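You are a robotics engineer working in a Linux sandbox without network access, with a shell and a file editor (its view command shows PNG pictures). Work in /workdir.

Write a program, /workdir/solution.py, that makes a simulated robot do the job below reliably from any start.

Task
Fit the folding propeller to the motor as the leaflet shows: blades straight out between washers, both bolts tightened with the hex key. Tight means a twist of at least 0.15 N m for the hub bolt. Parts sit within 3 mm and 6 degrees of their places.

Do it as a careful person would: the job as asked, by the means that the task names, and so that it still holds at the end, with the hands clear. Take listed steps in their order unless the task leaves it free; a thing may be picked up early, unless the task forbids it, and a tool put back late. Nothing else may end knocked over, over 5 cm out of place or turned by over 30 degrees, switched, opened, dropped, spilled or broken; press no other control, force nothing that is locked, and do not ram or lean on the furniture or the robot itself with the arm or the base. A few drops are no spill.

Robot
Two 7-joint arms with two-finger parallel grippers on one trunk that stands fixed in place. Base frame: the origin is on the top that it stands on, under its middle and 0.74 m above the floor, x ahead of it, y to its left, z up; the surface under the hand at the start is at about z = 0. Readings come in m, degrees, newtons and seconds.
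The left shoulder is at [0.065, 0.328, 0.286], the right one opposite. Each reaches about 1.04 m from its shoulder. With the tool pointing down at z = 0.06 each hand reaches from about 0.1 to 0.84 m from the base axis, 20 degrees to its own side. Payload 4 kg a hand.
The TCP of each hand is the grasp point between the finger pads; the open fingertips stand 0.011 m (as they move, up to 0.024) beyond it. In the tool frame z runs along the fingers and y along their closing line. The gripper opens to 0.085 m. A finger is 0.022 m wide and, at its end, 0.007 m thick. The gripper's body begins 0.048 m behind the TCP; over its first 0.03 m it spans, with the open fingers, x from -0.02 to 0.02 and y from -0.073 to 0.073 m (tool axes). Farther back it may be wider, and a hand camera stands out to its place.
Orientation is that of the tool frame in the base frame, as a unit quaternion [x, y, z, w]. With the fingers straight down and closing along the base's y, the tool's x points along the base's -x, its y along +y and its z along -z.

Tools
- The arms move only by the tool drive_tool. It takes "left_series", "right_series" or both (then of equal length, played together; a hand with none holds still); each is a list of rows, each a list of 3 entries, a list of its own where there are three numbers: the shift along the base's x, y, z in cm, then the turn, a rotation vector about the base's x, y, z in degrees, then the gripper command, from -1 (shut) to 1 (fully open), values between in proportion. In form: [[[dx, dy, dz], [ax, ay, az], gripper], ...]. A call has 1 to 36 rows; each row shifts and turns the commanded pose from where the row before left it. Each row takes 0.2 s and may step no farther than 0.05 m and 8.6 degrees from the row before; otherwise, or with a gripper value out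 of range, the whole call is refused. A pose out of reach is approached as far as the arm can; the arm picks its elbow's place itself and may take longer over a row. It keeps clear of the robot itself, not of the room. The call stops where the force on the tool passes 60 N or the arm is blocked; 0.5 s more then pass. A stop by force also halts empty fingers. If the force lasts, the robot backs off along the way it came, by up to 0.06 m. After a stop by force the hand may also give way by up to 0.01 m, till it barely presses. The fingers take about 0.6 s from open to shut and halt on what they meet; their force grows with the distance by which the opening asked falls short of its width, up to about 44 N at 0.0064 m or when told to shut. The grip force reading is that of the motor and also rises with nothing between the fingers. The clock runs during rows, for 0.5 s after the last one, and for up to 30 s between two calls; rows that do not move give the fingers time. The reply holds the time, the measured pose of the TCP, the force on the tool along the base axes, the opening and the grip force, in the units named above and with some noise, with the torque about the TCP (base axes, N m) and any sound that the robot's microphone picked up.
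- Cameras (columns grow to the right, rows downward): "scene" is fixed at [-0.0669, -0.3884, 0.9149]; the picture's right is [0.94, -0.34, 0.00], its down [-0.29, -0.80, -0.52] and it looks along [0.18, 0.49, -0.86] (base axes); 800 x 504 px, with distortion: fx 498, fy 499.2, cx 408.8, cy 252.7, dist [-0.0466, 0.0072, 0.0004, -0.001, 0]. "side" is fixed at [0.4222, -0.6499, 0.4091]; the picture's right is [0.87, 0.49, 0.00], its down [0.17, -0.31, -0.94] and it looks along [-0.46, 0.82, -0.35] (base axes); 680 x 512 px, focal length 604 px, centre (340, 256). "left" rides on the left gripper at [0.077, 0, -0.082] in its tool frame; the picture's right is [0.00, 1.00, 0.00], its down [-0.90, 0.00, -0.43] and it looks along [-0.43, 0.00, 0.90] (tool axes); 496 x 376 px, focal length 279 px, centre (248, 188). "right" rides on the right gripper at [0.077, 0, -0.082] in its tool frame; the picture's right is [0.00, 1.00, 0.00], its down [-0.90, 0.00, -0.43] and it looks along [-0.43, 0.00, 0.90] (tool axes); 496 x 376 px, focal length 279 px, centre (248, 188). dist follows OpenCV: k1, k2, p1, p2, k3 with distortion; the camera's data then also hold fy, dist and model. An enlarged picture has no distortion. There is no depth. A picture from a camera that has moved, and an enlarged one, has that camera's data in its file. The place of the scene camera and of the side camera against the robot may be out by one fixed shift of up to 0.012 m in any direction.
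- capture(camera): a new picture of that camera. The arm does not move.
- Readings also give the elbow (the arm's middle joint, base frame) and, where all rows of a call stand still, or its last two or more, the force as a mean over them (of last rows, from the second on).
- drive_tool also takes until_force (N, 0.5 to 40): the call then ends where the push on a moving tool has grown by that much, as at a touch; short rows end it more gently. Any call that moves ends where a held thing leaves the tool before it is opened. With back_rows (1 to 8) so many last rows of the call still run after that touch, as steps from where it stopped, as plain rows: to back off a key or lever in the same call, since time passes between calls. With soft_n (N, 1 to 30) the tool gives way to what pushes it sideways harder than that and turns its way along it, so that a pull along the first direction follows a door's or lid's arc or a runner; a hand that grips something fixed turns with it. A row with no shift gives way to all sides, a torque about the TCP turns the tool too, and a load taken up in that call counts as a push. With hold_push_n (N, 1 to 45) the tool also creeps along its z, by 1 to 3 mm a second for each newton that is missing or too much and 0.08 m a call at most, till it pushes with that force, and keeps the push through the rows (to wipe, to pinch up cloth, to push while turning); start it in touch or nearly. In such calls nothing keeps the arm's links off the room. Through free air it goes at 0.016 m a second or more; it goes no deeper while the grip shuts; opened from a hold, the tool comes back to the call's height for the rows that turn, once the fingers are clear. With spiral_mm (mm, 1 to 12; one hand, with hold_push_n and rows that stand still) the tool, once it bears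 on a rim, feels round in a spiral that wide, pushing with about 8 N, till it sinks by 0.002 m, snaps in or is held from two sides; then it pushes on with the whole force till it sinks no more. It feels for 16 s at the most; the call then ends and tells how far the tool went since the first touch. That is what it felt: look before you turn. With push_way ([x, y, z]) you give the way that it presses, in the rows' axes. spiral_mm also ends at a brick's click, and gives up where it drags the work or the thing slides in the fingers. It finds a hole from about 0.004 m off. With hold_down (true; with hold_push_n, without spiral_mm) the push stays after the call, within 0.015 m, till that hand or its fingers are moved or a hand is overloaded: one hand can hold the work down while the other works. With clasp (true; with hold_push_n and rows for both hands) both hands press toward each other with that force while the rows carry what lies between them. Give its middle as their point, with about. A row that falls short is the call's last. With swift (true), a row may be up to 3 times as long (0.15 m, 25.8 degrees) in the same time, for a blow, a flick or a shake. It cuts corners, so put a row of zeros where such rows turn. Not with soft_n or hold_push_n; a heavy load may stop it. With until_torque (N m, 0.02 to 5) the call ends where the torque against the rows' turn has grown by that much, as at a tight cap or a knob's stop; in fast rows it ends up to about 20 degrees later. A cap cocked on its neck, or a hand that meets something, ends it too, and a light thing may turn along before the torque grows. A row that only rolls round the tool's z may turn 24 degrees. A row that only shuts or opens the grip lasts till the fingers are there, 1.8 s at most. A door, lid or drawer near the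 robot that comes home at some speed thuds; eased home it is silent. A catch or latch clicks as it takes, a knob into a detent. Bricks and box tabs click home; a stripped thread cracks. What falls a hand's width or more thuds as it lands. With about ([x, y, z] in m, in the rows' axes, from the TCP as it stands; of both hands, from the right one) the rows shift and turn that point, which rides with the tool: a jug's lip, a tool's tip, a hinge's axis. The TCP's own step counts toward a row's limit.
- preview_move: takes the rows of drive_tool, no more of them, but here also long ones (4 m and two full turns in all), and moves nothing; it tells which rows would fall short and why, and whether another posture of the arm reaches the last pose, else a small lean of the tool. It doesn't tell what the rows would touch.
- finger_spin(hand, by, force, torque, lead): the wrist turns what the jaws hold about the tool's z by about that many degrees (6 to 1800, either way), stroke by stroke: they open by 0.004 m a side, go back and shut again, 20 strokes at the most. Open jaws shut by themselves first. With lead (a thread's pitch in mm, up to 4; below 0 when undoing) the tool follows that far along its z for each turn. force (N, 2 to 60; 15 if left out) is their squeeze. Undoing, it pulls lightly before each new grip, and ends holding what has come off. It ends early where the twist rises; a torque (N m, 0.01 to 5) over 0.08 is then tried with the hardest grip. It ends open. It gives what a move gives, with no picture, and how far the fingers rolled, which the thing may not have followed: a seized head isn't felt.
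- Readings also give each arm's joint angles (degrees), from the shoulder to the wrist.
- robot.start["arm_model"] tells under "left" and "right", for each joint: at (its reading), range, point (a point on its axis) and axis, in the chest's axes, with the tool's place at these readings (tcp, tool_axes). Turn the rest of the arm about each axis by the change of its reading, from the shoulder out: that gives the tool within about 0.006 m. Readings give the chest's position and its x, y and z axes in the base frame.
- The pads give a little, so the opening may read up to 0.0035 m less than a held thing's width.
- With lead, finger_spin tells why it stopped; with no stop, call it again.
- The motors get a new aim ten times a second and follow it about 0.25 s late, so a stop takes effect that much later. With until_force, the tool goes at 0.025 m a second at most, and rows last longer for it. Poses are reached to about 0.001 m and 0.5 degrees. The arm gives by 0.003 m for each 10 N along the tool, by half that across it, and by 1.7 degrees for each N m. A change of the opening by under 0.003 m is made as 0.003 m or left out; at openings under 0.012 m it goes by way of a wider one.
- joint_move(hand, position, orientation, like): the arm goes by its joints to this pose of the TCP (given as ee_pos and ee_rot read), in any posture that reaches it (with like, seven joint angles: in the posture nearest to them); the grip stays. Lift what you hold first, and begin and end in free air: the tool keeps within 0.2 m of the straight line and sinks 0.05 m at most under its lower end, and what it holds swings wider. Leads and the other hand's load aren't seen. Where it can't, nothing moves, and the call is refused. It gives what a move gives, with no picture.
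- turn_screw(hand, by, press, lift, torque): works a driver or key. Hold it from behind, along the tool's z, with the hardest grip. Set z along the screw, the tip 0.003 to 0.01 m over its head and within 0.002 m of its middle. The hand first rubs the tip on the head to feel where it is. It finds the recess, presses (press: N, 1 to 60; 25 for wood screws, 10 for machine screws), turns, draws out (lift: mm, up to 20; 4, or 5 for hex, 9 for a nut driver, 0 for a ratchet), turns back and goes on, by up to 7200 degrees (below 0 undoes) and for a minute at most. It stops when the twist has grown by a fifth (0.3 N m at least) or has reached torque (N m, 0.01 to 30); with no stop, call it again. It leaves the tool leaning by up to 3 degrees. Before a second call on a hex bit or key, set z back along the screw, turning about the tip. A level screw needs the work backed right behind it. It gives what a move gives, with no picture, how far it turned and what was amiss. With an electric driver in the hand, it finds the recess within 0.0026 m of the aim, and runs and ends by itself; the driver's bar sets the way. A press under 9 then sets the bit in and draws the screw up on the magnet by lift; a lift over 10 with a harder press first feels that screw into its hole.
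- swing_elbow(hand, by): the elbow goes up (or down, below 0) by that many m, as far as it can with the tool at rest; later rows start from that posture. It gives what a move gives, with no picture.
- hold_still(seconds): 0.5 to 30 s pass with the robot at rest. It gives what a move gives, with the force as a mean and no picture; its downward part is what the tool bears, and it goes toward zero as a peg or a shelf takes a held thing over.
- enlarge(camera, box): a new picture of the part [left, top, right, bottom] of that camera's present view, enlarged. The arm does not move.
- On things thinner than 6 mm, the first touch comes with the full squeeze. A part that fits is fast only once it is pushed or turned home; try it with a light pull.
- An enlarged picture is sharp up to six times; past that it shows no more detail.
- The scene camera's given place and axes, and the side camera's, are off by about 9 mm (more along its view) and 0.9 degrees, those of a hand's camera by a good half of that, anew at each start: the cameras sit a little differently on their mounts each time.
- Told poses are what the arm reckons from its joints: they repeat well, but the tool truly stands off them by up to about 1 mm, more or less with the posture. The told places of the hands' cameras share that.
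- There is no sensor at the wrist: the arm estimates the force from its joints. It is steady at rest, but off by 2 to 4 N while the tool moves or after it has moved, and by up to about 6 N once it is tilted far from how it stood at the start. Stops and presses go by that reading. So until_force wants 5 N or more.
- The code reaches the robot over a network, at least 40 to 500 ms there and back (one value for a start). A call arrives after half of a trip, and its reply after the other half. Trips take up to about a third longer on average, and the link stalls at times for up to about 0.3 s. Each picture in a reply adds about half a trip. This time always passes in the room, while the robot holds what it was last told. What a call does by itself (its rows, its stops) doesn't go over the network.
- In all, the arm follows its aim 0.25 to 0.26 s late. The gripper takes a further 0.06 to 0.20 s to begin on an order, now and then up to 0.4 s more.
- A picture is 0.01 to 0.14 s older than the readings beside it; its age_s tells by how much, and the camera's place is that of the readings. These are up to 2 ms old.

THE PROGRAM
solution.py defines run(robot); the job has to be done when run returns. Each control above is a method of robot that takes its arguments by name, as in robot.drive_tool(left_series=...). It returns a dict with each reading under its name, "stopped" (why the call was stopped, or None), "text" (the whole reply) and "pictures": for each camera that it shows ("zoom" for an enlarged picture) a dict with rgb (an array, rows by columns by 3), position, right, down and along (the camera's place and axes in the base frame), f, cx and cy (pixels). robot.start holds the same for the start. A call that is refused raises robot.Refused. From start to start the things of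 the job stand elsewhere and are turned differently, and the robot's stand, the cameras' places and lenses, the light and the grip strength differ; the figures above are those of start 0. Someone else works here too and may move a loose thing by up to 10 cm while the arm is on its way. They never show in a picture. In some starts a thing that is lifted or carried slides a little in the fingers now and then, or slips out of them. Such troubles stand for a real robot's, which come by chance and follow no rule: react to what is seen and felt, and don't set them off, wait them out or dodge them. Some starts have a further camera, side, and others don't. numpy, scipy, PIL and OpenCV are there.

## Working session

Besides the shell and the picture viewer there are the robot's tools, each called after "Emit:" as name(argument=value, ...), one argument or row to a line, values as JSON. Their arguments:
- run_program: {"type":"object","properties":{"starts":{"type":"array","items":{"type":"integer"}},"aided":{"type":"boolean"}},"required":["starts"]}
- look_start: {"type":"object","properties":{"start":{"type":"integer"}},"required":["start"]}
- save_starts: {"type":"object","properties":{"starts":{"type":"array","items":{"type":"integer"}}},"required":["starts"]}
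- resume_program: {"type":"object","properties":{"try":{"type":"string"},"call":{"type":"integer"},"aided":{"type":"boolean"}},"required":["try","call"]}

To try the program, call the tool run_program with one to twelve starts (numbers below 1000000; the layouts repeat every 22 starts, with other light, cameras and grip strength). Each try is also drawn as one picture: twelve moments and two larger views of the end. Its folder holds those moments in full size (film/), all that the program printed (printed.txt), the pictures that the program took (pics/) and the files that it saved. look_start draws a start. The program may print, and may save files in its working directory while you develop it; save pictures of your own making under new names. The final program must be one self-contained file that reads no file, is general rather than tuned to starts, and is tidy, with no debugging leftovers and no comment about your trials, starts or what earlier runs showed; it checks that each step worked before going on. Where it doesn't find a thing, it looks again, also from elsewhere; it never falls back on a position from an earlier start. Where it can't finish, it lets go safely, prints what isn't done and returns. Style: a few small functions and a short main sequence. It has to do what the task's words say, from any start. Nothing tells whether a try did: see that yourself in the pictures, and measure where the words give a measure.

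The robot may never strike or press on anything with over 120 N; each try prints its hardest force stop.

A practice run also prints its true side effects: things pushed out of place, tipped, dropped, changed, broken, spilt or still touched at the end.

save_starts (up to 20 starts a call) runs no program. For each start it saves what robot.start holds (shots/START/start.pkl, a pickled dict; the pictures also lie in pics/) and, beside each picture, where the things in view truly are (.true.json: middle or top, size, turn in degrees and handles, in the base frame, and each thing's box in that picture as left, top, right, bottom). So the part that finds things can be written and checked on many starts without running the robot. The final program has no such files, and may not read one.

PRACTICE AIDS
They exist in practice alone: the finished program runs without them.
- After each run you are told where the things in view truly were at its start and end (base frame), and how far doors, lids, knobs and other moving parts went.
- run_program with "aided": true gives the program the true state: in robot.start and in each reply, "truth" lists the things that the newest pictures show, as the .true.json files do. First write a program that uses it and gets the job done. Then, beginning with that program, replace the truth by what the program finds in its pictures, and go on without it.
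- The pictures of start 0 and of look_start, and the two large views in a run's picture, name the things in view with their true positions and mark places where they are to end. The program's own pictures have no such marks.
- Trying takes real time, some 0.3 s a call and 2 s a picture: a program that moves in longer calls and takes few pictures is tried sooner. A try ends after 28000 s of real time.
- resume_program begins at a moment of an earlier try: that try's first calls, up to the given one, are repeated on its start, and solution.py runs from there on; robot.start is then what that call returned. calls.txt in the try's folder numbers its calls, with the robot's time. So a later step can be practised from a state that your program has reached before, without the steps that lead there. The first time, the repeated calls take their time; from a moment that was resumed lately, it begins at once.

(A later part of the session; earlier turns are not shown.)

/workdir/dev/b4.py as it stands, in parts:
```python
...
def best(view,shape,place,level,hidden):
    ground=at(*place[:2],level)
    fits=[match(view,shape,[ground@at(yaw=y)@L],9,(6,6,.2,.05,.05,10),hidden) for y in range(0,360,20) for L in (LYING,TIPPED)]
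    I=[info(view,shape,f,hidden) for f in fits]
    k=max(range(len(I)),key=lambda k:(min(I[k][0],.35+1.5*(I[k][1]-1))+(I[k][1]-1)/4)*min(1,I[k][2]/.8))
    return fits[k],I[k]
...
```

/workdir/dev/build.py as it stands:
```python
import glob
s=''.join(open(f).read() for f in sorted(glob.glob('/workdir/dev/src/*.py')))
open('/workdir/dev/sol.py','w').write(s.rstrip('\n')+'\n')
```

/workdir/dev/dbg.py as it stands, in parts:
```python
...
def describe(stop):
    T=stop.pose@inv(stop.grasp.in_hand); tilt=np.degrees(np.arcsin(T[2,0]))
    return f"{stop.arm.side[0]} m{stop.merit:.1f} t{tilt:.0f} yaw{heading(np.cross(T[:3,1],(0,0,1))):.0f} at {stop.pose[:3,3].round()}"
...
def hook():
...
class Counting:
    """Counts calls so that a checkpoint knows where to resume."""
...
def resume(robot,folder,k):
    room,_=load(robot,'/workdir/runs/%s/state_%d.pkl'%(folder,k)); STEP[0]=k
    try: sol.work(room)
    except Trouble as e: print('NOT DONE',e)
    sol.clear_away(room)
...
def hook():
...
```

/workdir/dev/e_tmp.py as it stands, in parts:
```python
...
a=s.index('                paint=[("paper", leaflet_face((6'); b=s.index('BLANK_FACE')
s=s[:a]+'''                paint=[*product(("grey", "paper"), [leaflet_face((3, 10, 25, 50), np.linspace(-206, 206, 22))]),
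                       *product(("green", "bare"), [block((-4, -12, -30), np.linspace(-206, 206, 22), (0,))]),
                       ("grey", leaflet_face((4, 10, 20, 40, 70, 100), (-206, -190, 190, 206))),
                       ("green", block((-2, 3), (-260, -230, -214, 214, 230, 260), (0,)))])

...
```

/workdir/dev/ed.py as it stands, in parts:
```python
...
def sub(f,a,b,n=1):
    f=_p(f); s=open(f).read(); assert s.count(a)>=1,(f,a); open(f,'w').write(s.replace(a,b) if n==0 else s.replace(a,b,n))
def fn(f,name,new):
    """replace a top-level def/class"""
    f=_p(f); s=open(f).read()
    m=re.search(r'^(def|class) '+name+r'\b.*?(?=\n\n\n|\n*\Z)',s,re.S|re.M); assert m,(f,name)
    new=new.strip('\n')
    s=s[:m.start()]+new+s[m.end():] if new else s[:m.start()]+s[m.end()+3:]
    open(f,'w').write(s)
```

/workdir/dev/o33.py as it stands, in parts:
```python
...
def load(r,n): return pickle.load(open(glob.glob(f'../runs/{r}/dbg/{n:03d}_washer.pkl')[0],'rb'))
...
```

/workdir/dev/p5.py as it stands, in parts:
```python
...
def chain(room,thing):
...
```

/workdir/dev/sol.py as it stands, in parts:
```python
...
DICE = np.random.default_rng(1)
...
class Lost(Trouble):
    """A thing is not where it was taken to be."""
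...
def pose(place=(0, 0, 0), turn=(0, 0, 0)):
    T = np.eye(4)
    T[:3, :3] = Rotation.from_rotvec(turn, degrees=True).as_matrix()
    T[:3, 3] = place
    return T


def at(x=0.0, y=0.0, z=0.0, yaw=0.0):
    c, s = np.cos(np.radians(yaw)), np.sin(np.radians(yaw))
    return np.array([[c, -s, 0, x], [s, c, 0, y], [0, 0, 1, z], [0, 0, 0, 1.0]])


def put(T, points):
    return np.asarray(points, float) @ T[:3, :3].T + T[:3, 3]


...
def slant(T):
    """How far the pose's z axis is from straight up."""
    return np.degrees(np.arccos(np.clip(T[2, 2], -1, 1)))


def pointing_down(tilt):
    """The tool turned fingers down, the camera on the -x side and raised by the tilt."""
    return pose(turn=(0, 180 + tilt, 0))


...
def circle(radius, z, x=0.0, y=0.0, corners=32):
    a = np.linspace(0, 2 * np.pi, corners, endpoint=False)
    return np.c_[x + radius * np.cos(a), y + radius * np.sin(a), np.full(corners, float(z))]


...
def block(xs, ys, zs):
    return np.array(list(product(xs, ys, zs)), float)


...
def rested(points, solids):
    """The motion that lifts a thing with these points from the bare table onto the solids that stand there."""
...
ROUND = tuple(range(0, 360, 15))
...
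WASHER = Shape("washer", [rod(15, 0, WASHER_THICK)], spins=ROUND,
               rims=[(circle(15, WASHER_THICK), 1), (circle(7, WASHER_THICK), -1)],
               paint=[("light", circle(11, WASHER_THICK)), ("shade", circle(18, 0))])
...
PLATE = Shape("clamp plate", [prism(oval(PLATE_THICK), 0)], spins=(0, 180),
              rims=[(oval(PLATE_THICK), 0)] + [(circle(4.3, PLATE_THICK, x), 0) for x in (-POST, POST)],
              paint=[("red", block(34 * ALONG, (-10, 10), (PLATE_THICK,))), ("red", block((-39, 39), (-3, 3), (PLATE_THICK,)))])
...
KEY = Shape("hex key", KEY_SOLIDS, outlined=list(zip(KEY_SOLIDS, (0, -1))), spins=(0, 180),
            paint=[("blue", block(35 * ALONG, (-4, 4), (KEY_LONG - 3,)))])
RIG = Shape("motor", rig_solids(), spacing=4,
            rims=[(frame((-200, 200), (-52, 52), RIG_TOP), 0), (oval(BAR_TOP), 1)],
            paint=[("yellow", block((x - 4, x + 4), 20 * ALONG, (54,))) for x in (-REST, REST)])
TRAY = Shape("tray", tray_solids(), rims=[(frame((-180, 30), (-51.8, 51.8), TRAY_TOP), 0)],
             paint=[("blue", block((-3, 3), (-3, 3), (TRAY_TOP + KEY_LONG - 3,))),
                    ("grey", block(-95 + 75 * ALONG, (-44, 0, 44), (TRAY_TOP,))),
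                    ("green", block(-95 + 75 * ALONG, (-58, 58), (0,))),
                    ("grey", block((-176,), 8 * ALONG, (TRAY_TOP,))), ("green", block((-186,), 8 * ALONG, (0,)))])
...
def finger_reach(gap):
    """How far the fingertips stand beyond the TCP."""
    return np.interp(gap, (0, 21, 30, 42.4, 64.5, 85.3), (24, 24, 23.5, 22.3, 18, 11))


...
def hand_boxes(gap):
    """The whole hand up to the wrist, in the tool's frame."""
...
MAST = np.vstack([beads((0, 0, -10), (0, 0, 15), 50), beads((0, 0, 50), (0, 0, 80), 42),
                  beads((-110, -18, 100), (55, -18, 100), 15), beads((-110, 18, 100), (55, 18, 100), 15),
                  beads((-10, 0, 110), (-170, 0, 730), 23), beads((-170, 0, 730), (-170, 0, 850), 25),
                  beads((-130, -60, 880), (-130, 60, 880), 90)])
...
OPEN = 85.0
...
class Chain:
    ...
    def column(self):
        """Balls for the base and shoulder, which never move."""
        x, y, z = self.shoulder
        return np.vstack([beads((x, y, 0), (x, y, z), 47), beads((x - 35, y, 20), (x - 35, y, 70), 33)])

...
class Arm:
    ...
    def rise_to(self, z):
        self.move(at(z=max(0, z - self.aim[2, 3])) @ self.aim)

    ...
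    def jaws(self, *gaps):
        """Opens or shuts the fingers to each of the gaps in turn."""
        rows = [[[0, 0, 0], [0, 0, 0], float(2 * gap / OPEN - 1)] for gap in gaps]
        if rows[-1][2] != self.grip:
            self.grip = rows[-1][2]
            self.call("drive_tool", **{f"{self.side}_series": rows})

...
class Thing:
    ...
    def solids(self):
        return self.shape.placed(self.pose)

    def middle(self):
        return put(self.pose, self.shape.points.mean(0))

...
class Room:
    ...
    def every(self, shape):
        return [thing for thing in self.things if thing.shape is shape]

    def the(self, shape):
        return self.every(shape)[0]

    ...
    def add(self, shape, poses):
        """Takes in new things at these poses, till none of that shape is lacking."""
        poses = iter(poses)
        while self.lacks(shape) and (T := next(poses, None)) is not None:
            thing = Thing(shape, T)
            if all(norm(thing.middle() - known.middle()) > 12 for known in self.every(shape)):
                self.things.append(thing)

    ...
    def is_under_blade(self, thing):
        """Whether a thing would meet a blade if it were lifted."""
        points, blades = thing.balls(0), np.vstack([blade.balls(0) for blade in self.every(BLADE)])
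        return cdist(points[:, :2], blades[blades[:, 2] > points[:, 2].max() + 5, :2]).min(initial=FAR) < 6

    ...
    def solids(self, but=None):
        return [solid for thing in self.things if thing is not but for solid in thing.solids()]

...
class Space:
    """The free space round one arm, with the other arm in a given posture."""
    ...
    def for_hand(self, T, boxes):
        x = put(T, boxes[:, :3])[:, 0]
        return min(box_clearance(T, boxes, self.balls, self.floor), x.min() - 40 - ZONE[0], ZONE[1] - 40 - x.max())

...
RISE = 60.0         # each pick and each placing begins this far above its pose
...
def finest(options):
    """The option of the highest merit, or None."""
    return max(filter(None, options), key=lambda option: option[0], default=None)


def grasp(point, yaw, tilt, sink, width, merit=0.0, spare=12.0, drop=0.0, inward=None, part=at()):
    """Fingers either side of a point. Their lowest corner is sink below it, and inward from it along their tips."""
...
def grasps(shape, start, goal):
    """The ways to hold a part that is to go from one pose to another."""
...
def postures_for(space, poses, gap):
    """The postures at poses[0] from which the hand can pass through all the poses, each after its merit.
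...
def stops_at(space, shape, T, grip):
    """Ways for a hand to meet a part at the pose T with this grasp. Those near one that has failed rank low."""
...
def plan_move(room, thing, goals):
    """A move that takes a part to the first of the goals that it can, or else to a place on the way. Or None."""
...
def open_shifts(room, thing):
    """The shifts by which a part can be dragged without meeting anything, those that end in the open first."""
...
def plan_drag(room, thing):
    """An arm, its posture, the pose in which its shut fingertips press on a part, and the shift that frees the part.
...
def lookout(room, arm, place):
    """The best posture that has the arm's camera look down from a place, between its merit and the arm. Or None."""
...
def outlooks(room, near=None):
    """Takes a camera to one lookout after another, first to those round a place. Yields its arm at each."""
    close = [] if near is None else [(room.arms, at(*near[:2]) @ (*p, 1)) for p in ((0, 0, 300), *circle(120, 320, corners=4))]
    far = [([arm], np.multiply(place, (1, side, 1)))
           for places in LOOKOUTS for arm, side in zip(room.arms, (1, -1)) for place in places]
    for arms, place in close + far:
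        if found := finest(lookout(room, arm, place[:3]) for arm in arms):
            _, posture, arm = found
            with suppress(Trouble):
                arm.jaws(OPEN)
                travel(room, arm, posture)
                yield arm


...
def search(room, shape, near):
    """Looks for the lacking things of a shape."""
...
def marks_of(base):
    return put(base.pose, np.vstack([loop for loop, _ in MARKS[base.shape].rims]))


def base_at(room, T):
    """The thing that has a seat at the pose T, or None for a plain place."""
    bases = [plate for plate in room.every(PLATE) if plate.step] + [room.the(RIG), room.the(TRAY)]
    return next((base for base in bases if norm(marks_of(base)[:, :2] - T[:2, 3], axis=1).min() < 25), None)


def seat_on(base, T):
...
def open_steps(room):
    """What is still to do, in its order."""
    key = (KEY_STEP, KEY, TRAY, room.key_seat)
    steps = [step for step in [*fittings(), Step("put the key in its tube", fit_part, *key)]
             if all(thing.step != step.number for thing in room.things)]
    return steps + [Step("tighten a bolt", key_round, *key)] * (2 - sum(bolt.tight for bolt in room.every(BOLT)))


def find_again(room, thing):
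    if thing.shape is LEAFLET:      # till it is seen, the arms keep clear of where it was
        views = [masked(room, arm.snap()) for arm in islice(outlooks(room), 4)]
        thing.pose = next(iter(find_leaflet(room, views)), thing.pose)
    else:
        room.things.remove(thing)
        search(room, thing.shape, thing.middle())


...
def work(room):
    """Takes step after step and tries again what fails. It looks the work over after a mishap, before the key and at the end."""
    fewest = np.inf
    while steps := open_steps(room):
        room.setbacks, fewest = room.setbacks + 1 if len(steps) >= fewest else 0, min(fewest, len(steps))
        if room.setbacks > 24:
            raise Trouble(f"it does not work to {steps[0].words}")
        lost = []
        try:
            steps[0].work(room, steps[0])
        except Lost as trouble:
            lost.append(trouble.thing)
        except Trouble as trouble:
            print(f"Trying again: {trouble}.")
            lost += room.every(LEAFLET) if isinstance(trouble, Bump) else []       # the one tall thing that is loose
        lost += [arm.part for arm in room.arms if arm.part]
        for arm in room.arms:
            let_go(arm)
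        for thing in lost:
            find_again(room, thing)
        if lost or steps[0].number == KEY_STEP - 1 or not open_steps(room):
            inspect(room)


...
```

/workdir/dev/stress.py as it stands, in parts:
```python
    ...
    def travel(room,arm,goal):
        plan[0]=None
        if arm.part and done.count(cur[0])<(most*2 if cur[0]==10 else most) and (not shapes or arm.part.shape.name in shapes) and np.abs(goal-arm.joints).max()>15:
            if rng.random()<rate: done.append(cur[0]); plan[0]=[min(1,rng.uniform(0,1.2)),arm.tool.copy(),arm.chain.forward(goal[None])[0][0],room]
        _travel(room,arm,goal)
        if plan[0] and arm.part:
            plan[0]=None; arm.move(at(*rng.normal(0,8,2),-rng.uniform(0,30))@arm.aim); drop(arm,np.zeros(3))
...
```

View /tmp/sheet.png

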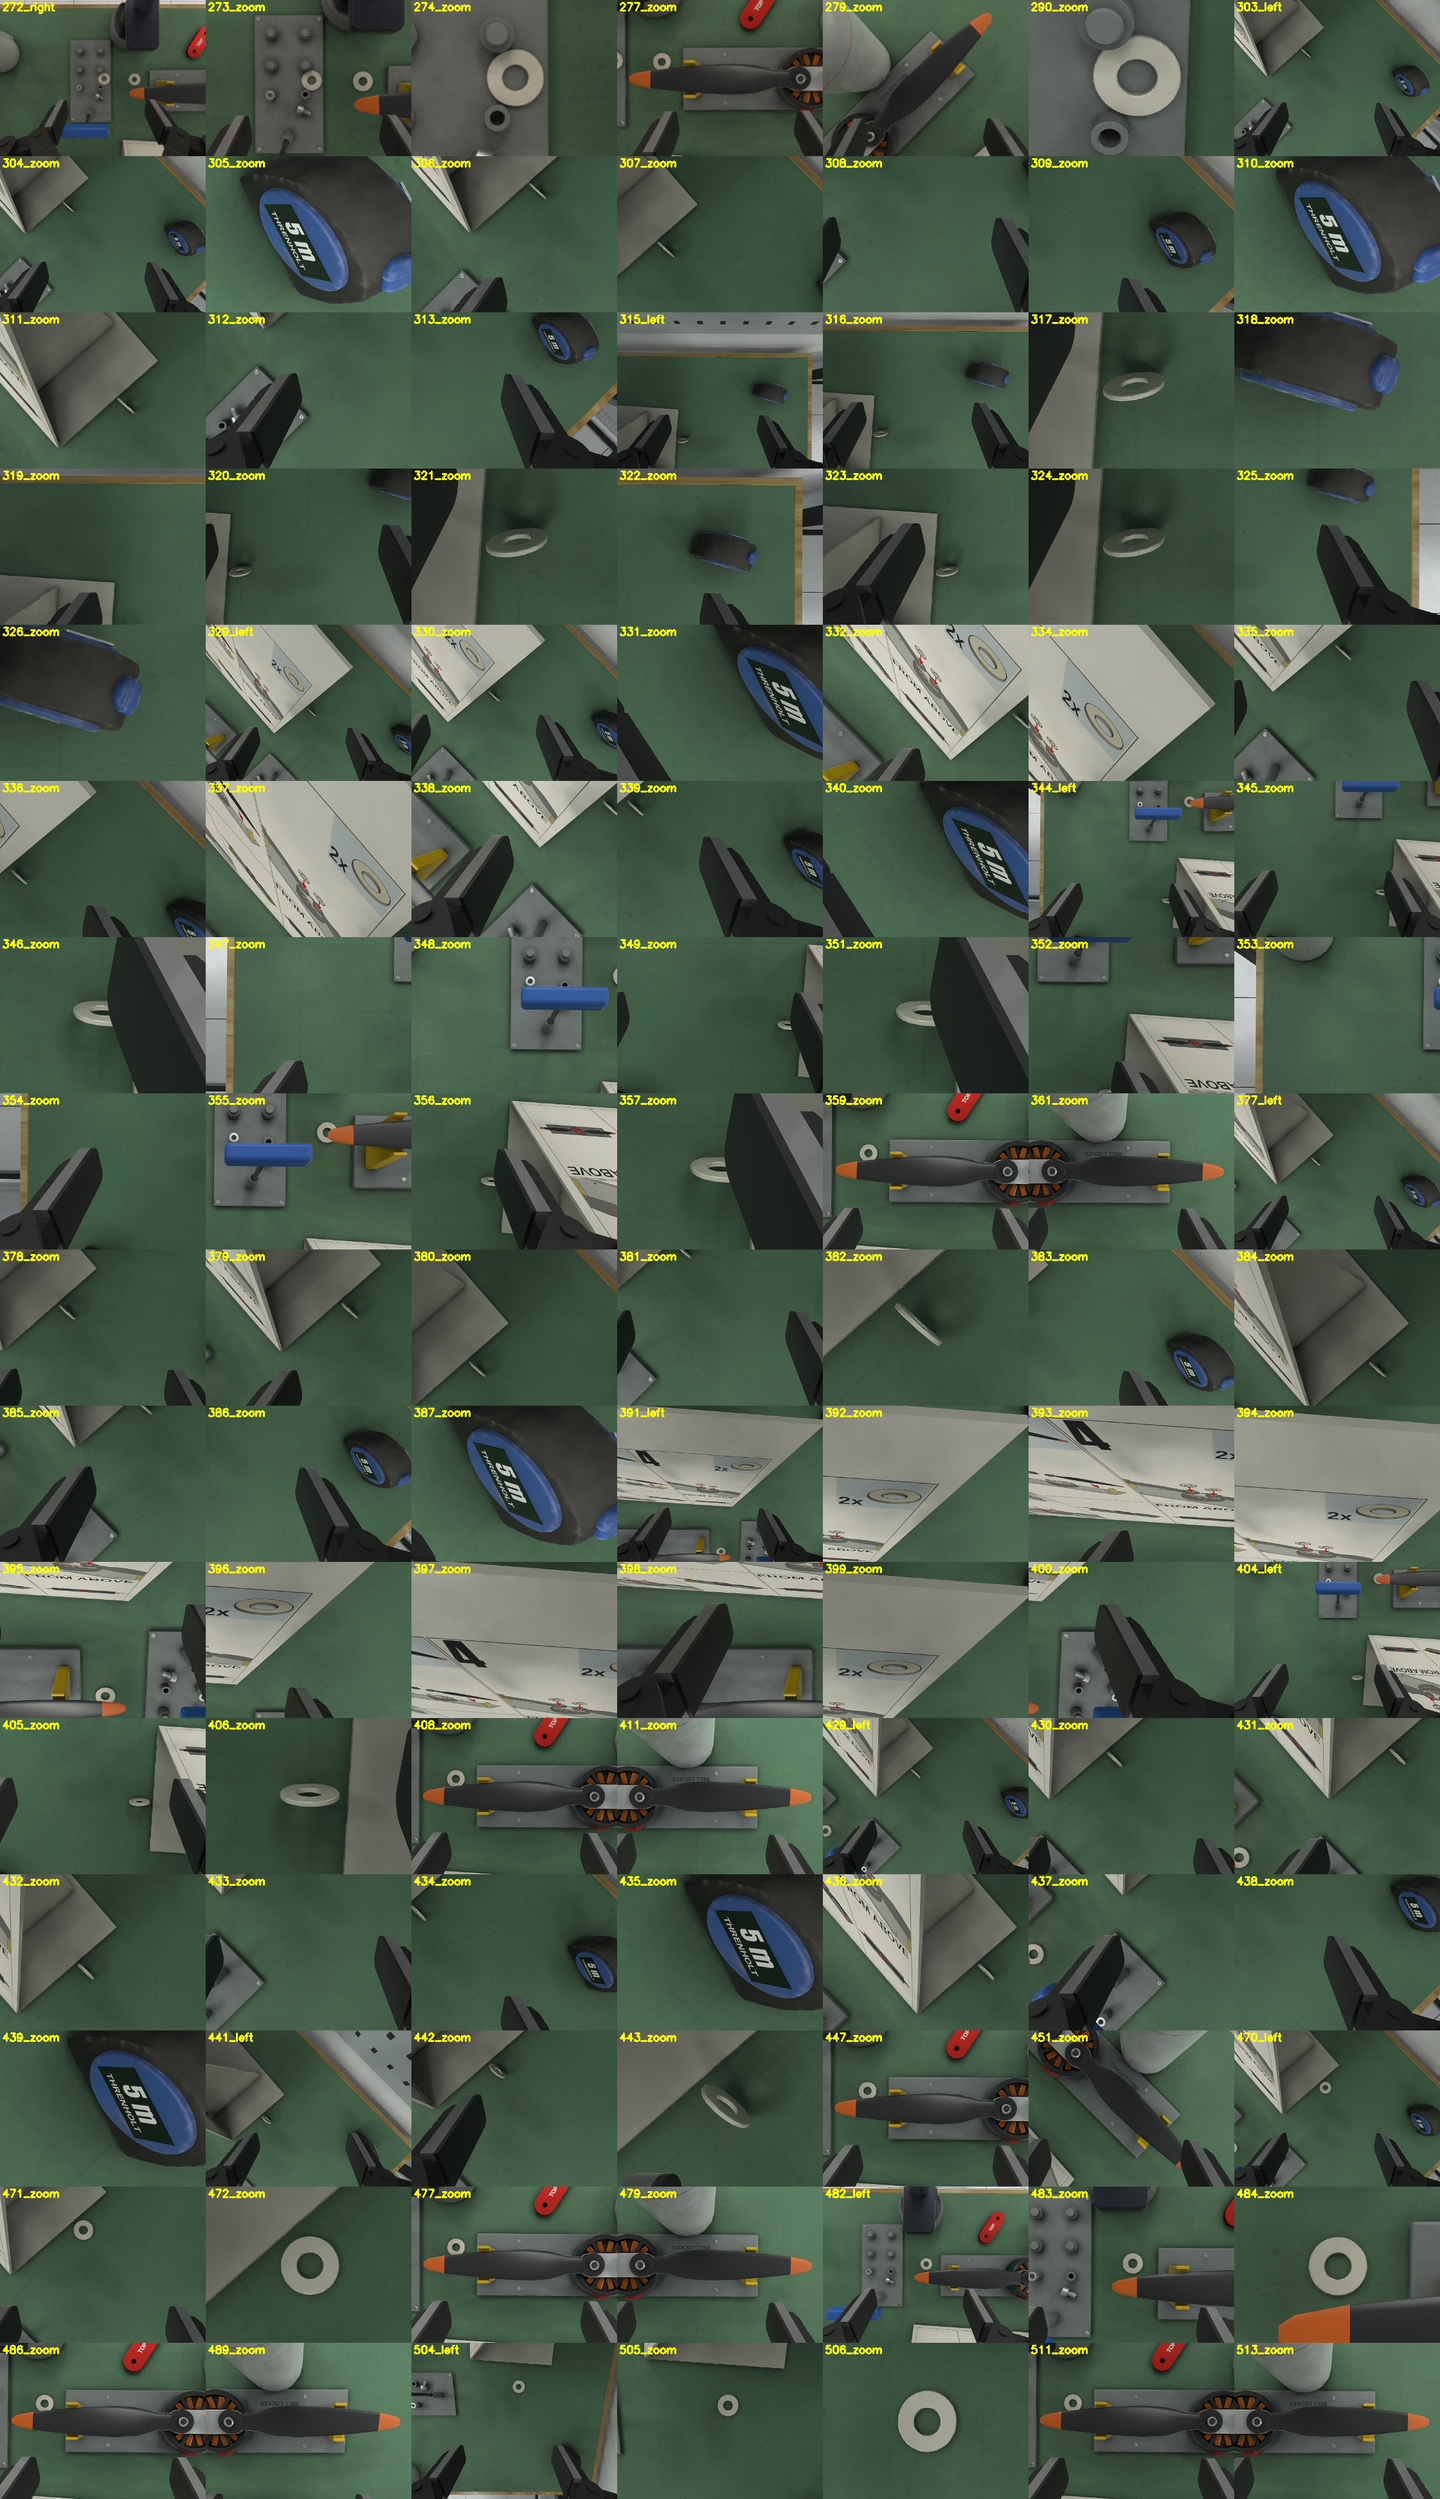

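```bash
cd /workdir; cat dev/o37.py; cat dev/ed.py; ls -d runs/*_start{2,46,68,112,3,25,47,91,113} 2>/dev/null; nproc
```

```text
"""virtual assembly with the whole table shifted against the robot"""
import sys,glob,time,os; os.environ['OMP_NUM_THREADS']='1'; sys.path.insert(0,'/workdir/dev')
import sol,dbg,pickle
from sol import *
def go(room,arm,goal):
    other=room.other(arm); other.joints=PARKED.copy()
    sp=Space(room,arm,15,PARKED,arm.part)
    r=arm.part and route(sp,arm.joints,goal,True,0) or route(sp,arm.joints,goal,False,0)
    if r: arm.joints=goal
    return bool(r)
def trial(d,x,y):
    room,_=pickle.load(open('/workdir/runs/%s/state_0.pkl'%d,'rb'))
    rng=np.random.default_rng(int(x)); rig,tray=room.the(RIG),room.the(TRAY); note=[]
    def place(t,P,least=3):
        P=[T for T,r in zip(P,room.room_round(t,P)) if r>least]
        if P: t.pose=P[0]
    for t in room.things:
        if t.shape in (BLADE,PLATE):
            m=t.middle()*(1,1,0)
            place(t,[at(*m)@at(yaw=rng.uniform(0,360))@at(rng.uniform(40,100))@at(yaw=0)@at(*-m) for _ in range(0)]+[at(*(m+put(at(yaw=rng.uniform(0,360)),(rng.uniform(40,100),0,0))),rng.uniform(-20,20))@at(*-m)@t.pose for _ in range(50)])
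    def somewhere(): 
        p=tray.middle()+rng.uniform(-.1,1.2)*(rig.middle()-tray.middle())+rng.normal(0,90,3); return at(p[0],p[1],0,rng.uniform(0,360))
    w=room.every(WASHER)[0]; place(w,[somewhere() for _ in range(50)],1)
    b=room.every(BOLT)[0]; place(b,[somewhere()@BOLT_LYING for _ in range(50)],1)
    k=room.the(KEY)
    if y: place(k,[somewhere()@KEY_LYING for _ in range(50)],1); k.step=None
    for a in room.arms: a.joints=PARKED.copy()
    out=[]; t0=time.time(); fewest=99
    for n in range(70):
        steps=open_steps(room); step=steps[0]
        room.setbacks,fewest=room.setbacks+1 if len(steps)>=fewest else 0,min(fewest,len(steps))
        if room.setbacks>12: out.append('GIVEUP %s %s'%(thing.pose[:3,3].round(),round(heading(thing.pose[:,0])))); break
        if step.work is not fit_part:
            loose=[b for b in room.every(BOLT) if not b.tight]
            try: stop,sw=plan_key(room,loose)
            except Trouble as e: out.append('NOKEY'); continue
            arm=stop.arm; arm.gap=46; ok=go(room,arm,stop.posture)
            arm.part,arm.in_hand,arm.gap=room.the(KEY),stop.grasp.in_hand,18
            for b,w in zip(loose,sw):
                if w and ok:
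                    b.tight=go(room,arm,w.posture); out.append('key%s%d%s'%(arm.side[0],w.angle,'' if b.tight else '!way'))
            if not (ok and go(room,arm,stop.posture)): out.append('key!way')
            arm.part=None
            if all(b.tight for b in loose): break
            continue
        goal=room.the(step.base).pose@step.seat; m=None
        for thing in sorted((t for t in room.every(step.shape) if not t.step),key=lambda t:distance(t.pose,goal)+30*slant(t.pose)):
            if not room.is_under_blade(thing) and (m:=plan_move(room,thing,next_places(room,thing,goal))): break
        if not m and step.shape in LYING and not thing.is_fallen(): out.append('S%d NONE'%step.number); continue
        if not m:
            try: *_,shift=plan_drag(room,thing); thing.pose=at(*shift)@thing.pose; out.append('S%d drag'%step.number)
            except Trouble: out.append('S%d NOPLAN'%step.number)
            continue
        arm=m.first.arm; arm.gap=46
        if not go(room,arm,m.first.posture): out.append('S%d!way1'%step.number); room.misses.append(m.first); continue
        arm.part,arm.in_hand,arm.gap=thing,m.first.grasp.in_hand,m.first.grasp.width
        ok=go(room,arm,m.second.posture); arm.part=None
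        if not ok: out.append('S%d!way2'%step.number); room.misses+=[m.first,m.second]; continue
        thing.pose=at(z=-m.second.grasp.drop)@m.second.pose
        if not check_seat(room,thing,step): out.append('S%dr'%step.number)
    print(d,x,y,' '.join(out),'%.0fs'%(time.time()-t0),flush=True)

import signal
def alarm(*a): raise TimeoutError
signal.signal(signal.SIGALRM,alarm)
ds=[os.path.basename(d) for d in sorted(glob.glob('/workdir/runs/07[56]_*'))]
for seed in (range(int(sys.argv[1]),int(sys.argv[2])) if len(sys.argv)==3 else map(int,sys.argv[2:])):
    signal.alarm(400)
    try: trial(ds[seed%len(ds)],seed,seed%2==0 or seed%3==0)
    except TimeoutError: print(ds[seed%len(ds)],seed,'TIMEOUT',flush=True)
import re,glob
def _p(f): return glob.glob('/workdir/dev/src/'+f+'*')[0]
def sub(f,a,b,n=1):
    f=_p(f); s=open(f).read(); assert s.count(a)>=1,(f,a); open(f,'w').write(s.replace(a,b) if n==0 else s.replace(a,b,n))
def fn(f,name,new):
    """replace a top-level def/class"""
    f=_p(f); s=open(f).read()
    m=re.search(r'^(def|class) '+name+r'\b.*?(?=\n\n\n|\n*\Z)',s,re.S|re.M); assert m,(f,name)
    new=new.strip('\n')
    s=s[:m.start()]+new+s[m.end():] if new else s[:m.start()]+s[m.end()+3:]
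    open(f,'w').write(s)
runs/004_start2
runs/023_start2
runs/023_start3
runs/024_start2
runs/024_start3
runs/030_start2
runs/030_start3
runs/039_start2
runs/040_start2
runs/041_start2
runs/042_start2
runs/043_start3
runs/044_start3
runs/056_start2
runs/056_start3
runs/069_start25
runs/071_start46
runs/071_start47
runs/075_start68
runs/076_start91
runs/077_start112
runs/077_start113
2
```

```bash
cd /workdir; cat > dev/o40.py <<'E'
import sys,glob,time,os; os.environ['OMP_NUM_THREADS']='1'; sys.path.insert(0,'/workdir/dev')
import sol,dbg,pickle
from sol import *
d=sys.argv[1]
for k in range(30):
    room,_=pickle.load(open('/workdir/runs/%s/state_%d.pkl'%(d,k),'rb'))
    if open_steps(room)[0].number==6: break
print(k,[(t.shape.name[:5],t.middle().round(),t.step) for t in room.things], [a.chain.shoulder for a in room.arms])
w=[t for t in room.every(WASHER) if not t.step][0]
w.pose=at(126,13,0); room.__dict__.setdefault('finds',[])
print('under',room.is_under_blade(w))
goal=room.the(RIG).pose@open_steps(room)[0].seat
t=time.time(); m=plan_move(room,w,[goal]); print(m and (dbg.describe(m.first),dbg.describe(m.second)),time.time()-t)
print(len(open_shifts(room,w)))
t=time.time()
try: r=plan_drag(room,w); print(r[0].side,r[1].round(),r[3].round(),180-slant(r[2]))
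except Trouble as e: print(e)
print(time.time()-t)
thing=w
top = thing.middle() * (1, 1, 0) + (0, 0, put(thing.pose, thing.shape.points)[:, 2].max())
for arm in room.arms:
  sp=Space(room,arm,without=w)
  for tilt in (0,20,35,45,55):
    print(arm.side,tilt,[ '%.0f%s'%(sp.for_hand(T,hand_boxes(0)),'+' if postures_for(sp,[T],0) else '') for T in (inv(grasp(top,yaw,tilt,0,0).in_hand) for yaw in ROUND)])
E
python3 dev/o40.py 077_start112; python3 dev/o40.py 075_start68; grep -n "leaflet" runs/077_start112/trace.txt | head -3
```

```text
5 [('motor', array([153., 250.,  21.]), None), ('tray', array([130., -99.,   6.]), None), ('hex k', array([ 207., -101.,  100.]), 10), ('blade', array([154., 128.,  60.]), 4), ('blade', array([155., 371.,  60.]), 3), ('clamp', array([ 36., 177.,   4.]), None), ('leafl', array([407., 180., 102.]), None), ('washe', array([155., 223.,  53.]), 2), ('washe', array([154., 278.,  66.]), 5), ('washe', array([156., 277.,  53.]), 1), ('washe', array([122., -70.,  11.]), None), ('bolt', array([ 145., -125.,   17.]), None), ('bolt', array([167., -78.,  11.]), None)] [array([ 59.9, 330. , 285.6]), array([  59.9, -330. ,  285.6])]
under True
None 1.3229610919952393
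19
a washer is lost
1.8465425968170166
left 0 ['-20', '-20', '-20', '-11', '-5', '-18', '-18', '-12', '-12', '-5', '-8', '-10', '-9', '-10', '-3', '-4', '-5', '-18', '-18', '-12', '-12', '-5', '-9', '-20']
left 20 ['0', '0', '0', '0', '0', '0', '-14', '-22', '-21', '-18', '-15', '-28', '-28', '-28', '-28', '-16', '-25', '-19', '-18', '-12', '-1', '0', '0', '0']
left 35 ['0', '0', '0', '0', '0', '0', '0', '-9', '-24', '-28', '-28', '-28', '-69', '-49', '-30', '-28', '-28', '-28', '-13', '0', '-2', '-10', '-1', '0']
left 45 ['0', '0', '0', '0', '0', '0', '0', '-9', '-8', '-26', '-28', '-37', '-61', '-51', '-38', '-28', '-26', '-12', '0', '0', '-20', '-37', '-16', '0']
left 55 ['-44', '-39', '-14', '0', '-2', '-2', '-23', '-47', '-0', '-18', '-38', '-44', '-69', '-65', '-41', '-35', '-13', '-21', '-6', '-7', '-38', '-33', '-13', '-27']
right 0 ['-20', '-20', '-20', '-11', '-5', '-18', '-18', '-12', '-12', '-5', '-8', '-10', '-9', '-10', '-3', '-4', '-5', '-18', '-18', '-12', '-12', '-5', '-9', '-20']
right 20 ['0', '0', '0', '0', '0', '0', '-14', '-22', '-21', '-18', '-15', '-28', '-28', '-28', '-28', '-16', '-25', '-19', '-18', '-12', '-1', '0', '0', '0']
right 35 ['0', '0', '0', '0', '0', '0', '0', '-9', '-24', '-28', '-28', '-28', '-69', '-49', '-30', '-28', '-28', '-28', '-13', '0', '-2', '-10', '-1', '0']
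right 45 ['0', '0', '0', '0', '0', '0', '0', '-9', '-8', '-26', '-28', '-37', '-61', '-51', '-38', '-28', '-26', '-12', '0', '0', '-20', '-37', '-16', '0']
right 55 ['-44', '-39', '-14', '0', '-2', '-2', '-23', '-47', '-0', '-18', '-38', '-44', '-69', '-65', '-41', '-35', '-13', '-21', '-6', '-7', '-38', '-33', '-13', '-27']
6 [('motor', array([155., 250.,  21.]), None), ('tray', array([131., -99.,   6.]), None), ('hex k', array([ 205., -100.,  100.]), 10), ('blade', array([152., 372.,  60.]), 4), ('blade', array([152., 129.,  60.]), 3), ('clamp', array([ 29., 177.,   4.]), None), ('leafl', array([407., 182., 102.]), None), ('washe', array([155., 277.,  53.]), 2), ('washe', array([154., 223.,  66.]), 5), ('washe', array([123., -70.,  11.]), None), ('bolt', array([ 145., -125.,   17.]), None), ('bolt', array([168., -78.,  11.]), None), ('washe', array([153., 223.,  54.]), 1)] [array([ 60. , 329.8, 285.6]), array([  60. , -330.2,  285.6])]
under True
None 0.9203181266784668
19
a washer is lost
1.7419335842132568
left 0 ['-20', '-20', '-20', '-11', '-5', '-18', '-18', '-12', '-12', '-5', '-8', '-10', '-9', '-10', '-3', '-4', '-5', '-18', '-18', '-12', '-12', '-5', '-9', '-20']
left 20 ['0', '0', '0', '0', '0', '0', '-14', '-22', '-21', '-18', '-15', '-28', '-28', '-28', '-28', '-16', '-25', '-19', '-18', '-12', '-1', '0', '0', '0']
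left 35 ['0', '0', '0', '0', '0', '0', '0', '-9', '-24', '-28', '-28', '-28', '-69', '-49', '-30', '-28', '-28', '-28', '-13', '0', '-4', '-12', '-2', '0']
left 45 ['0', '0', '0', '0', '0', '0', '0', '-10', '-8', '-26', '-28', '-37', '-61', '-51', '-38', '-28', '-26', '-12', '0', '0', '-22', '-37', '-17', '0']
left 55 ['-46', '-39', '-14', '0', '-1', '-3', '-24', '-47', '-0', '-18', '-38', '-44', '-69', '-65', '-41', '-35', '-13', '-21', '-5', '-7', '-37', '-32', '-13', '-26']
right 0 ['-20', '-20', '-20', '-11', '-5', '-18', '-18', '-12', '-12', '-5', '-8', '-10', '-9', '-10', '-3', '-4', '-5', '-18', '-18', '-12', '-12', '-5', '-9', '-20']
right 20 ['0', '0', '0', '0', '0', '0', '-14', '-22', '-21', '-18', '-15', '-28', '-28', '-28', '-28', '-16', '-25', '-19', '-18', '-12', '-1', '0', '0', '0']
right 35 ['0', '0', '0', '0', '0', '0', '0', '-9', '-24', '-28', '-28', '-28', '-69', '-49', '-30', '-28', '-28', '-28', '-13', '0', '-4', '-12', '-2', '0']
right 45 ['0', '0', '0', '0', '0', '0', '0', '-10', '-8', '-26', '-28', '-37', '-61', '-51', '-38', '-28', '-26', '-12', '0', '0', '-22', '-37', '-17', '0']
right 55 ['-46', '-39', '-14', '0', '-1', '-3', '-24', '-47', '-0', '-18', '-38', '-44', '-69', '-65', '-41', '-35', '-13', '-21', '-5', '-7', '-37', '-32', '-13', '-26']
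```

```bash
cd /workdir/dev; cat > e_tmp.py <<'E'
from ed import *
import glob
print(glob.glob('/workdir/dev/src/*'))
E
python3 e_tmp.py; cat multistress.py | head -60; grep -n "STEP.*tighten" /workdir/runs/077_*/trace.txt
```

```text
['/workdir/dev/src/b_shapes.py', '/workdir/dev/src/c_pictures.py', '/workdir/dev/src/g_finding.py', '/workdir/dev/src/e_room.py', '/workdir/dev/src/i_key.py', '/workdir/dev/src/a_geometry.py', '/workdir/dev/src/h_handling.py', '/workdir/dev/src/f_planning.py', '/workdir/dev/src/d_arms.py', '/workdir/dev/src/j_main.py']
import sys,os; os.environ['OMP_NUM_THREADS']='1'; sys.path.insert(0,'/workdir/dev')
import sol,dbg,time,stress; dbg.hook(); dbg.CAP[0]=1700
def run(robot):
    r=dbg.Counting(robot); stress.install(r,rate=.55,most=2,quick=True)
    try: sol.run(r)
    except SystemError as e: print(e)
    print('calls',r.n,'time',r.t,'cpu %.0f'%time.process_time())
/workdir/runs/077_start110/trace.txt:165:[341] STEP 11 tighten a bolt 10 t 787 cpu 88
/workdir/runs/077_start111/trace.txt:216:[469] STEP 14 tighten a bolt 10 t 984 cpu 118
/workdir/runs/077_start112/trace.txt:174:[382] STEP 12 tighten a bolt 10 t 773 cpu 111
/workdir/runs/077_start113/trace.txt:161:[343] STEP 11 tighten a bolt 10 t 724 cpu 86
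/workdir/runs/077_start113/trace.txt:192:[398] STEP 12 tighten a bolt 10 t 848 cpu 92
/workdir/runs/077_start113/trace.txt:255:[499] STEP 13 tighten a bolt 10 t 1077 cpu 101
/workdir/runs/077_start113/trace.txt:302:[574] STEP 14 tighten a bolt 10 t 1236 cpu 108
/workdir/runs/077_start115/trace.txt:217:[474] STEP 15 tighten a bolt 10 t 1126 cpu 135
/workdir/runs/077_start115/trace.txt:248:[527] STEP 17 tighten a bolt 10 t 1229 cpu 150
/workdir/runs/077_start115/trace.txt:462:[831] STEP 18 tighten a bolt 10 t 1920 cpu 186
/workdir/runs/077_start117/trace.txt:194:[370] STEP 12 tighten a bolt 10 t 776 cpu 89
/workdir/runs/077_start117/trace.txt:221:[421] STEP 14 tighten a bolt 10 t 876 cpu 99
/workdir/runs/077_start117/trace.txt:391:[658] STEP 15 tighten a bolt 10 t 1363 cpu 110
/workdir/runs/077_start118/trace.txt:207:[398] STEP 12 tighten a bolt 10 t 846 cpu 106
/workdir/runs/077_start123/trace.txt:458:[638] STEP 23 tighten a bolt 10 t 1385 cpu 247
/workdir/runs/077_start127/trace.txt:157:[371] STEP 12 tighten a bolt 10 t 765 cpu 93
/workdir/runs/077_start127/trace.txt:201:[443] STEP 13 tighten a bolt 10 t 888 cpu 103
/workdir/runs/077_start127/trace.txt:284:[568] STEP 14 tighten a bolt 10 t 1084 cpu 114
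/workdir/runs/077_start127/trace.txt:534:[934] STEP 15 tighten a bolt 10 t 1696 cpu 134
/workdir/runs/077_start129/trace.txt:202:[415] STEP 16 tighten a bolt 10 t 926 cpu 111
/workdir/runs/077_start129/trace.txt:261:[506] STEP 17 tighten a bolt 10 t 1164 cpu 122
/workdir/runs/077_start129/trace.txt:294:[559] STEP 18 tighten a bolt 10 t 1286 cpu 130
/workdir/runs/077_start129/trace.txt:706:[1438] STEP 30 tighten a bolt 10 t 3031 cpu 301
```

```bash
cd /workdir/dev; cat > e_tmp.py <<'E'
from ed import *
fn('h_','base_at','''
def base_at(room, T):
    """The thing that has a seat at the pose T, or None for a plain place."""
    bases = [(plate, 25) for plate in room.every(PLATE) if plate.step] + [(room.the(RIG), 25), (room.the(TRAY), 8)]
    return next((base for base, reach in bases if slant(T) < 30 and cdist(marks_of(base)[:, :2], [T[:2, 3]]).min() < reach), None)
''')
fn('f_','plan_drag','''
def pressing_tools(thing, roll):
    """Tool poses, leaning sideways by the roll, in which the lowest part of the shut fingertips is on top of a part."""
    top = thing.middle() * (1, 1, 0) + (0, 0, put(thing.pose, thing.shape.points)[:, 2].max())
    for yaw, tilt in product(ROUND, (0, 10, 20, 35, 45, 55, -15, -30)):
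        T = at(yaw=yaw) @ pose(turn=(roll, 0, 0)) @ pointing_down(tilt)
        tips = put(T, block((-11, 11), (-6.5, 6.5), (finger_reach(0),)))
        T[:3, 3] = top - tips[tips[:, 2] < tips[:, 2].min() + 0.1].mean(0)
        yield T
        if thing.shape is WASHER and (tilt or roll):
            yield at(*-13 * T[:2, 2]) @ T       # on its near edge


def plan_drag(room, thing):
    """An arm, its posture, the pose in which its shut fingertips press on a part, and the shift that frees the part.

    The hand goes in by the way on which it comes out, so that it can reach under a blade.
    """
    spaces, shifts = [Space(room, arm, without=thing) for arm in room.arms], open_shifts(room, thing)
    for roll in sorted((0, -12, 12, -25, 25, -40, 40), key=lambda roll: abs(roll) + DICE.normal(0, room.setbacks)):
        ways = [(space, tool) for space, tool in product(spaces, pressing_tools(thing, roll)) if postures_for(space, [tool], 0)]
        for shift in shifts:
            path = np.array([at(*shift[:2] * share, z) for share, z in ((1, RISE), (1, 25), (1, 0), (0.5, 0), (0, 6), (0, 0))])
            if best := finest((merit, space.arm, posture, tool, shift)
                              for space, tool in ways for merit, posture in postures_for(space, path @ tool, 0)):
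                return best[1:]
    raise Lost(thing)       # it may not be there at all
''')
sub('g_','''    close = [] if near is None else [(room.arms, at(*near[:2]) @ (*p, 1)) for p in ((0, 0, 300), *circle(120, 320, corners=4))]
''','''    foot = near is not None and at(*near[:2], np.clip(near[2] - 100, 0, 100))
    close = [] if near is None else [(room.arms, put(foot, p)) for p in ((0, 0, 300), *circle(120, 320, corners=4))]
''')
sub('j_','''        search(room, thing.shape, thing.middle())
''','''        search(room, thing.shape, thing.middle() * (1, 1, thing.shape is KEY))      # the key may still stand in a bolt's head
''')
sub('j_','''        except Trouble as trouble:
            print(f"Trying again''','''        except Exception as trouble:
            print(f"Trying again''')
sub('j_','''    except Trouble as trouble:
        print(f"Stopped''','''    except Exception as trouble:
        print(f"Stopped''')
E
python3 e_tmp.py
python3 - <<'E'
import sys; sys.path.insert(0,'/workdir/dev')
from ed import *
fn('g_','outlooks','''
def outlooks(room, near=None):
    """Takes a camera to one lookout after another, first to those round a place, above what stands there. Yields its arm at each."""
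    ring = () if near is None else ((0, 0, 300), *circle(120, 320, corners=4))
    close = [(room.arms, np.add(place, (*near[:2], np.clip(near[2] - 100, 0, 100)))) for place in ring]
    far = [([arm], np.multiply(place, (1, side, 1)))
           for places in LOOKOUTS for arm, side in zip(room.arms, (1, -1)) for place in places]
    for arms, place in close + far:
        if found := finest(lookout(room, arm, place) for arm in arms):
            _, posture, arm = found
            with suppress(Trouble):
                arm.jaws(OPEN)
                travel(room, arm, posture)
                yield arm
''')
E
python3 build.py; python3 o40.py 077_start112 | head -7; cat stress.py
```

```text
5 [('motor', array([153., 250.,  21.]), None), ('tray', array([130., -99.,   6.]), None), ('hex k', array([ 207., -101.,  100.]), 10), ('blade', array([154., 128.,  60.]), 4), ('blade', array([155., 371.,  60.]), 3), ('clamp', array([ 36., 177.,   4.]), None), ('leafl', array([407., 180., 102.]), None), ('washe', array([155., 223.,  53.]), 2), ('washe', array([154., 278.,  66.]), 5), ('washe', array([156., 277.,  53.]), 1), ('washe', array([122., -70.,  11.]), None), ('bolt', array([ 145., -125.,   17.]), None), ('bolt', array([167., -78.,  11.]), None)] [array([ 59.9, 330. , 285.6]), array([  59.9, -330. ,  285.6])]
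under True
None 1.0834240913391113
19
left [  89.   58.   18.   76.  -11.   95. -154.] [-10. -23.   0.] 46.23875609296496
5.497492790222168
left 0 ['-20', '-20', '-20', '-11', '-5', '-18', '-18', '-12', '-12', '-5', '-8', '-10', '-9', '-10', '-3', '-4', '-5', '-18', '-18', '-12', '-12', '-5', '-9', '-20']
"""Drops each part once on purpose, to practise the recovery."""
import sol,dbg,time,zlib
from sol import *
def install(robot,rate=1.0,shapes=None,seed=None,most=1,quick=False):
    rng=np.random.default_rng(int(time.time()) if seed is None else seed); done=[]; cur=[None]; plan=[None]
    for name in ('fit_part','key_round'):
        def make(f):
            def g(room,step):
                cur[0]=step.number; return f(room,step)
            return g
        setattr(sol,name,make(getattr(sol,name)))
    def drop(arm,v):
        thing=arm.part; arm.part=None; p=arm.held[:3,3].round()
        step=np.r_[v*0.2,0,0,0]; g=arm.grip; arm.grip=float(2*(arm.gap+9)/OPEN-1)
        arm.drive([step,step]); arm.drive([-step,-step]); thing.pose=arm.held
        dbg.log('DROP',thing.shape.name,p,v.round()); raise Lost(thing)
    _travel=sol.travel; _swing=Arm.swing; _way=sol.waypoints
    def travel(room,arm,goal):
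        plan[0]=None
        if arm.part and done.count(cur[0])<(most*2 if cur[0]==10 else most) and (not shapes or arm.part.shape.name in shapes) and np.abs(goal-arm.joints).max()>15:
            if rng.random()<rate: done.append(cur[0]); plan[0]=[min(1,rng.uniform(0,1.2)),arm.tool.copy(),arm.chain.forward(goal[None])[0][0],room]
        _travel(room,arm,goal)
        if plan[0] and arm.part:
            plan[0]=None; arm.move(at(*rng.normal(0,8,2),-rng.uniform(0,30))@arm.aim); drop(arm,np.zeros(3))
    def swing(arm,posture):
        if plan[0] and arm.part:
            u,A,B,room=plan[0]; ps=np.linspace(arm.joints,posture,20); Ts=arm.chain.forward(ps)[0]
            for i,T in enumerate(Ts):
                if i and u<1 and distance(T,A)/(distance(T,A)+distance(T,B))>u:
                    plan[0]=None; _swing(arm,ps[i]); v=(T-Ts[i-1])[:3,3]*(1,1,0); drop(arm,v/norm(v)*rng.uniform(0,100))
        return _swing(arm,posture)
    sol.travel=travel; Arm.swing=swing
    if quick:
        def find_head(room,arm,bolt,sweep): sol.travel(room,arm,sweep.posture); bolt.firm=True; return at(),0,8
        sol.find_head=find_head; sol.tighten=lambda *a: True
```

```bash
cd /workdir; cat > dev/o41.py <<'E'
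"""map of where a dropped washer / bolt can be got at"""
import sys,glob,time,os; os.environ['OMP_NUM_THREADS']='1'; sys.path.insert(0,'/workdir/dev')
import sol,dbg,pickle
from sol import *
d=sys.argv[1]
for k in range(30):
    room,_=pickle.load(open('/workdir/runs/%s/state_%d.pkl'%(d,k),'rb'))
    if open_steps(room)[0].number==6: break
room.__dict__.setdefault('finds',[])
w=[t for t in room.every(WASHER) if not t.step][0]
ys=np.arange(-60,500,30)
print('    ',' '.join('%4d'%y for y in ys),flush=True)
for x in (20,50,70,88,110,130,155,180,200,225):
    row=[]
    for y in ys:
        T=at(x,y,0); low=[s for s in room.solids(but=w) if s[:,2].max()<10]
        w.pose=rested(put(T,WASHER.points),low)@T
        P=put(w.pose,WASHER.points)
        balls=np.vstack([MAST,*(a.chain.column() for a in room.arms),*(t.balls(0) for t in room.things if t is not w)])
        balls=balls[(balls[:,2]>10)&(balls[:,2]<40)]
        if (cdist(P[:,:2],balls[:,:2])-balls[:,3]).min()<1.5 or norm((x-155,y-250))<46: row.append('   #'); continue
        spaces=[Space(room,a,without=w) for a in room.arms]
        if not room.is_under_blade(w) and any(stops_at(s,WASHER,w.pose,g) for s in spaces for g in grasps(WASHER,w.pose,at())): row.append('   .'); continue
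        try: r=plan_drag(room,w); row.append('%4.0f'%abs(np.degrees(np.arcsin(r[2][2,1]))))
        except Trouble: row.append('   X')
    print('%4d'%x,' '.join(row),flush=True)
E
(python3 dev/o41.py 077_start112 > /tmp/map112.txt 2>&1 &) 
cat > dev/keystress.py <<'E'
import sol,dbg
from sol import *
def install(times=(1,)):
    _tk=sol.turn_key; n=[0]
    def turn_key(arm,axis,*marks,**k):
        if len(marks)==3:
            n[0]+=1
            if n[0] in times:
                key,arm.part=arm.part,None; key.pose=arm.tool@arm.in_hand
                arm.jaws(30); arm.rise_to(arm.tool[2,3]+26); arm.jaws(0); dbg.log('DROP in socket'); raise Lost(key)
        return _tk(arm,axis,*marks,**k)
    sol.turn_key=turn_key
E
cat > solution.py <<'E'
import sys,os; os.environ['OMP_NUM_THREADS']='1'; sys.path.insert(0,'/workdir/dev')
import sol,dbg,time,keystress; dbg.hook(); keystress.install((1,3,6)); dbg.CAP[0]=1100
def run(robot):
    r=dbg.Counting(robot); sol.run(r); print('calls',r.n,'time',r.t,'cpu %.0f'%time.process_time())
E
```

```text
(no output)
```

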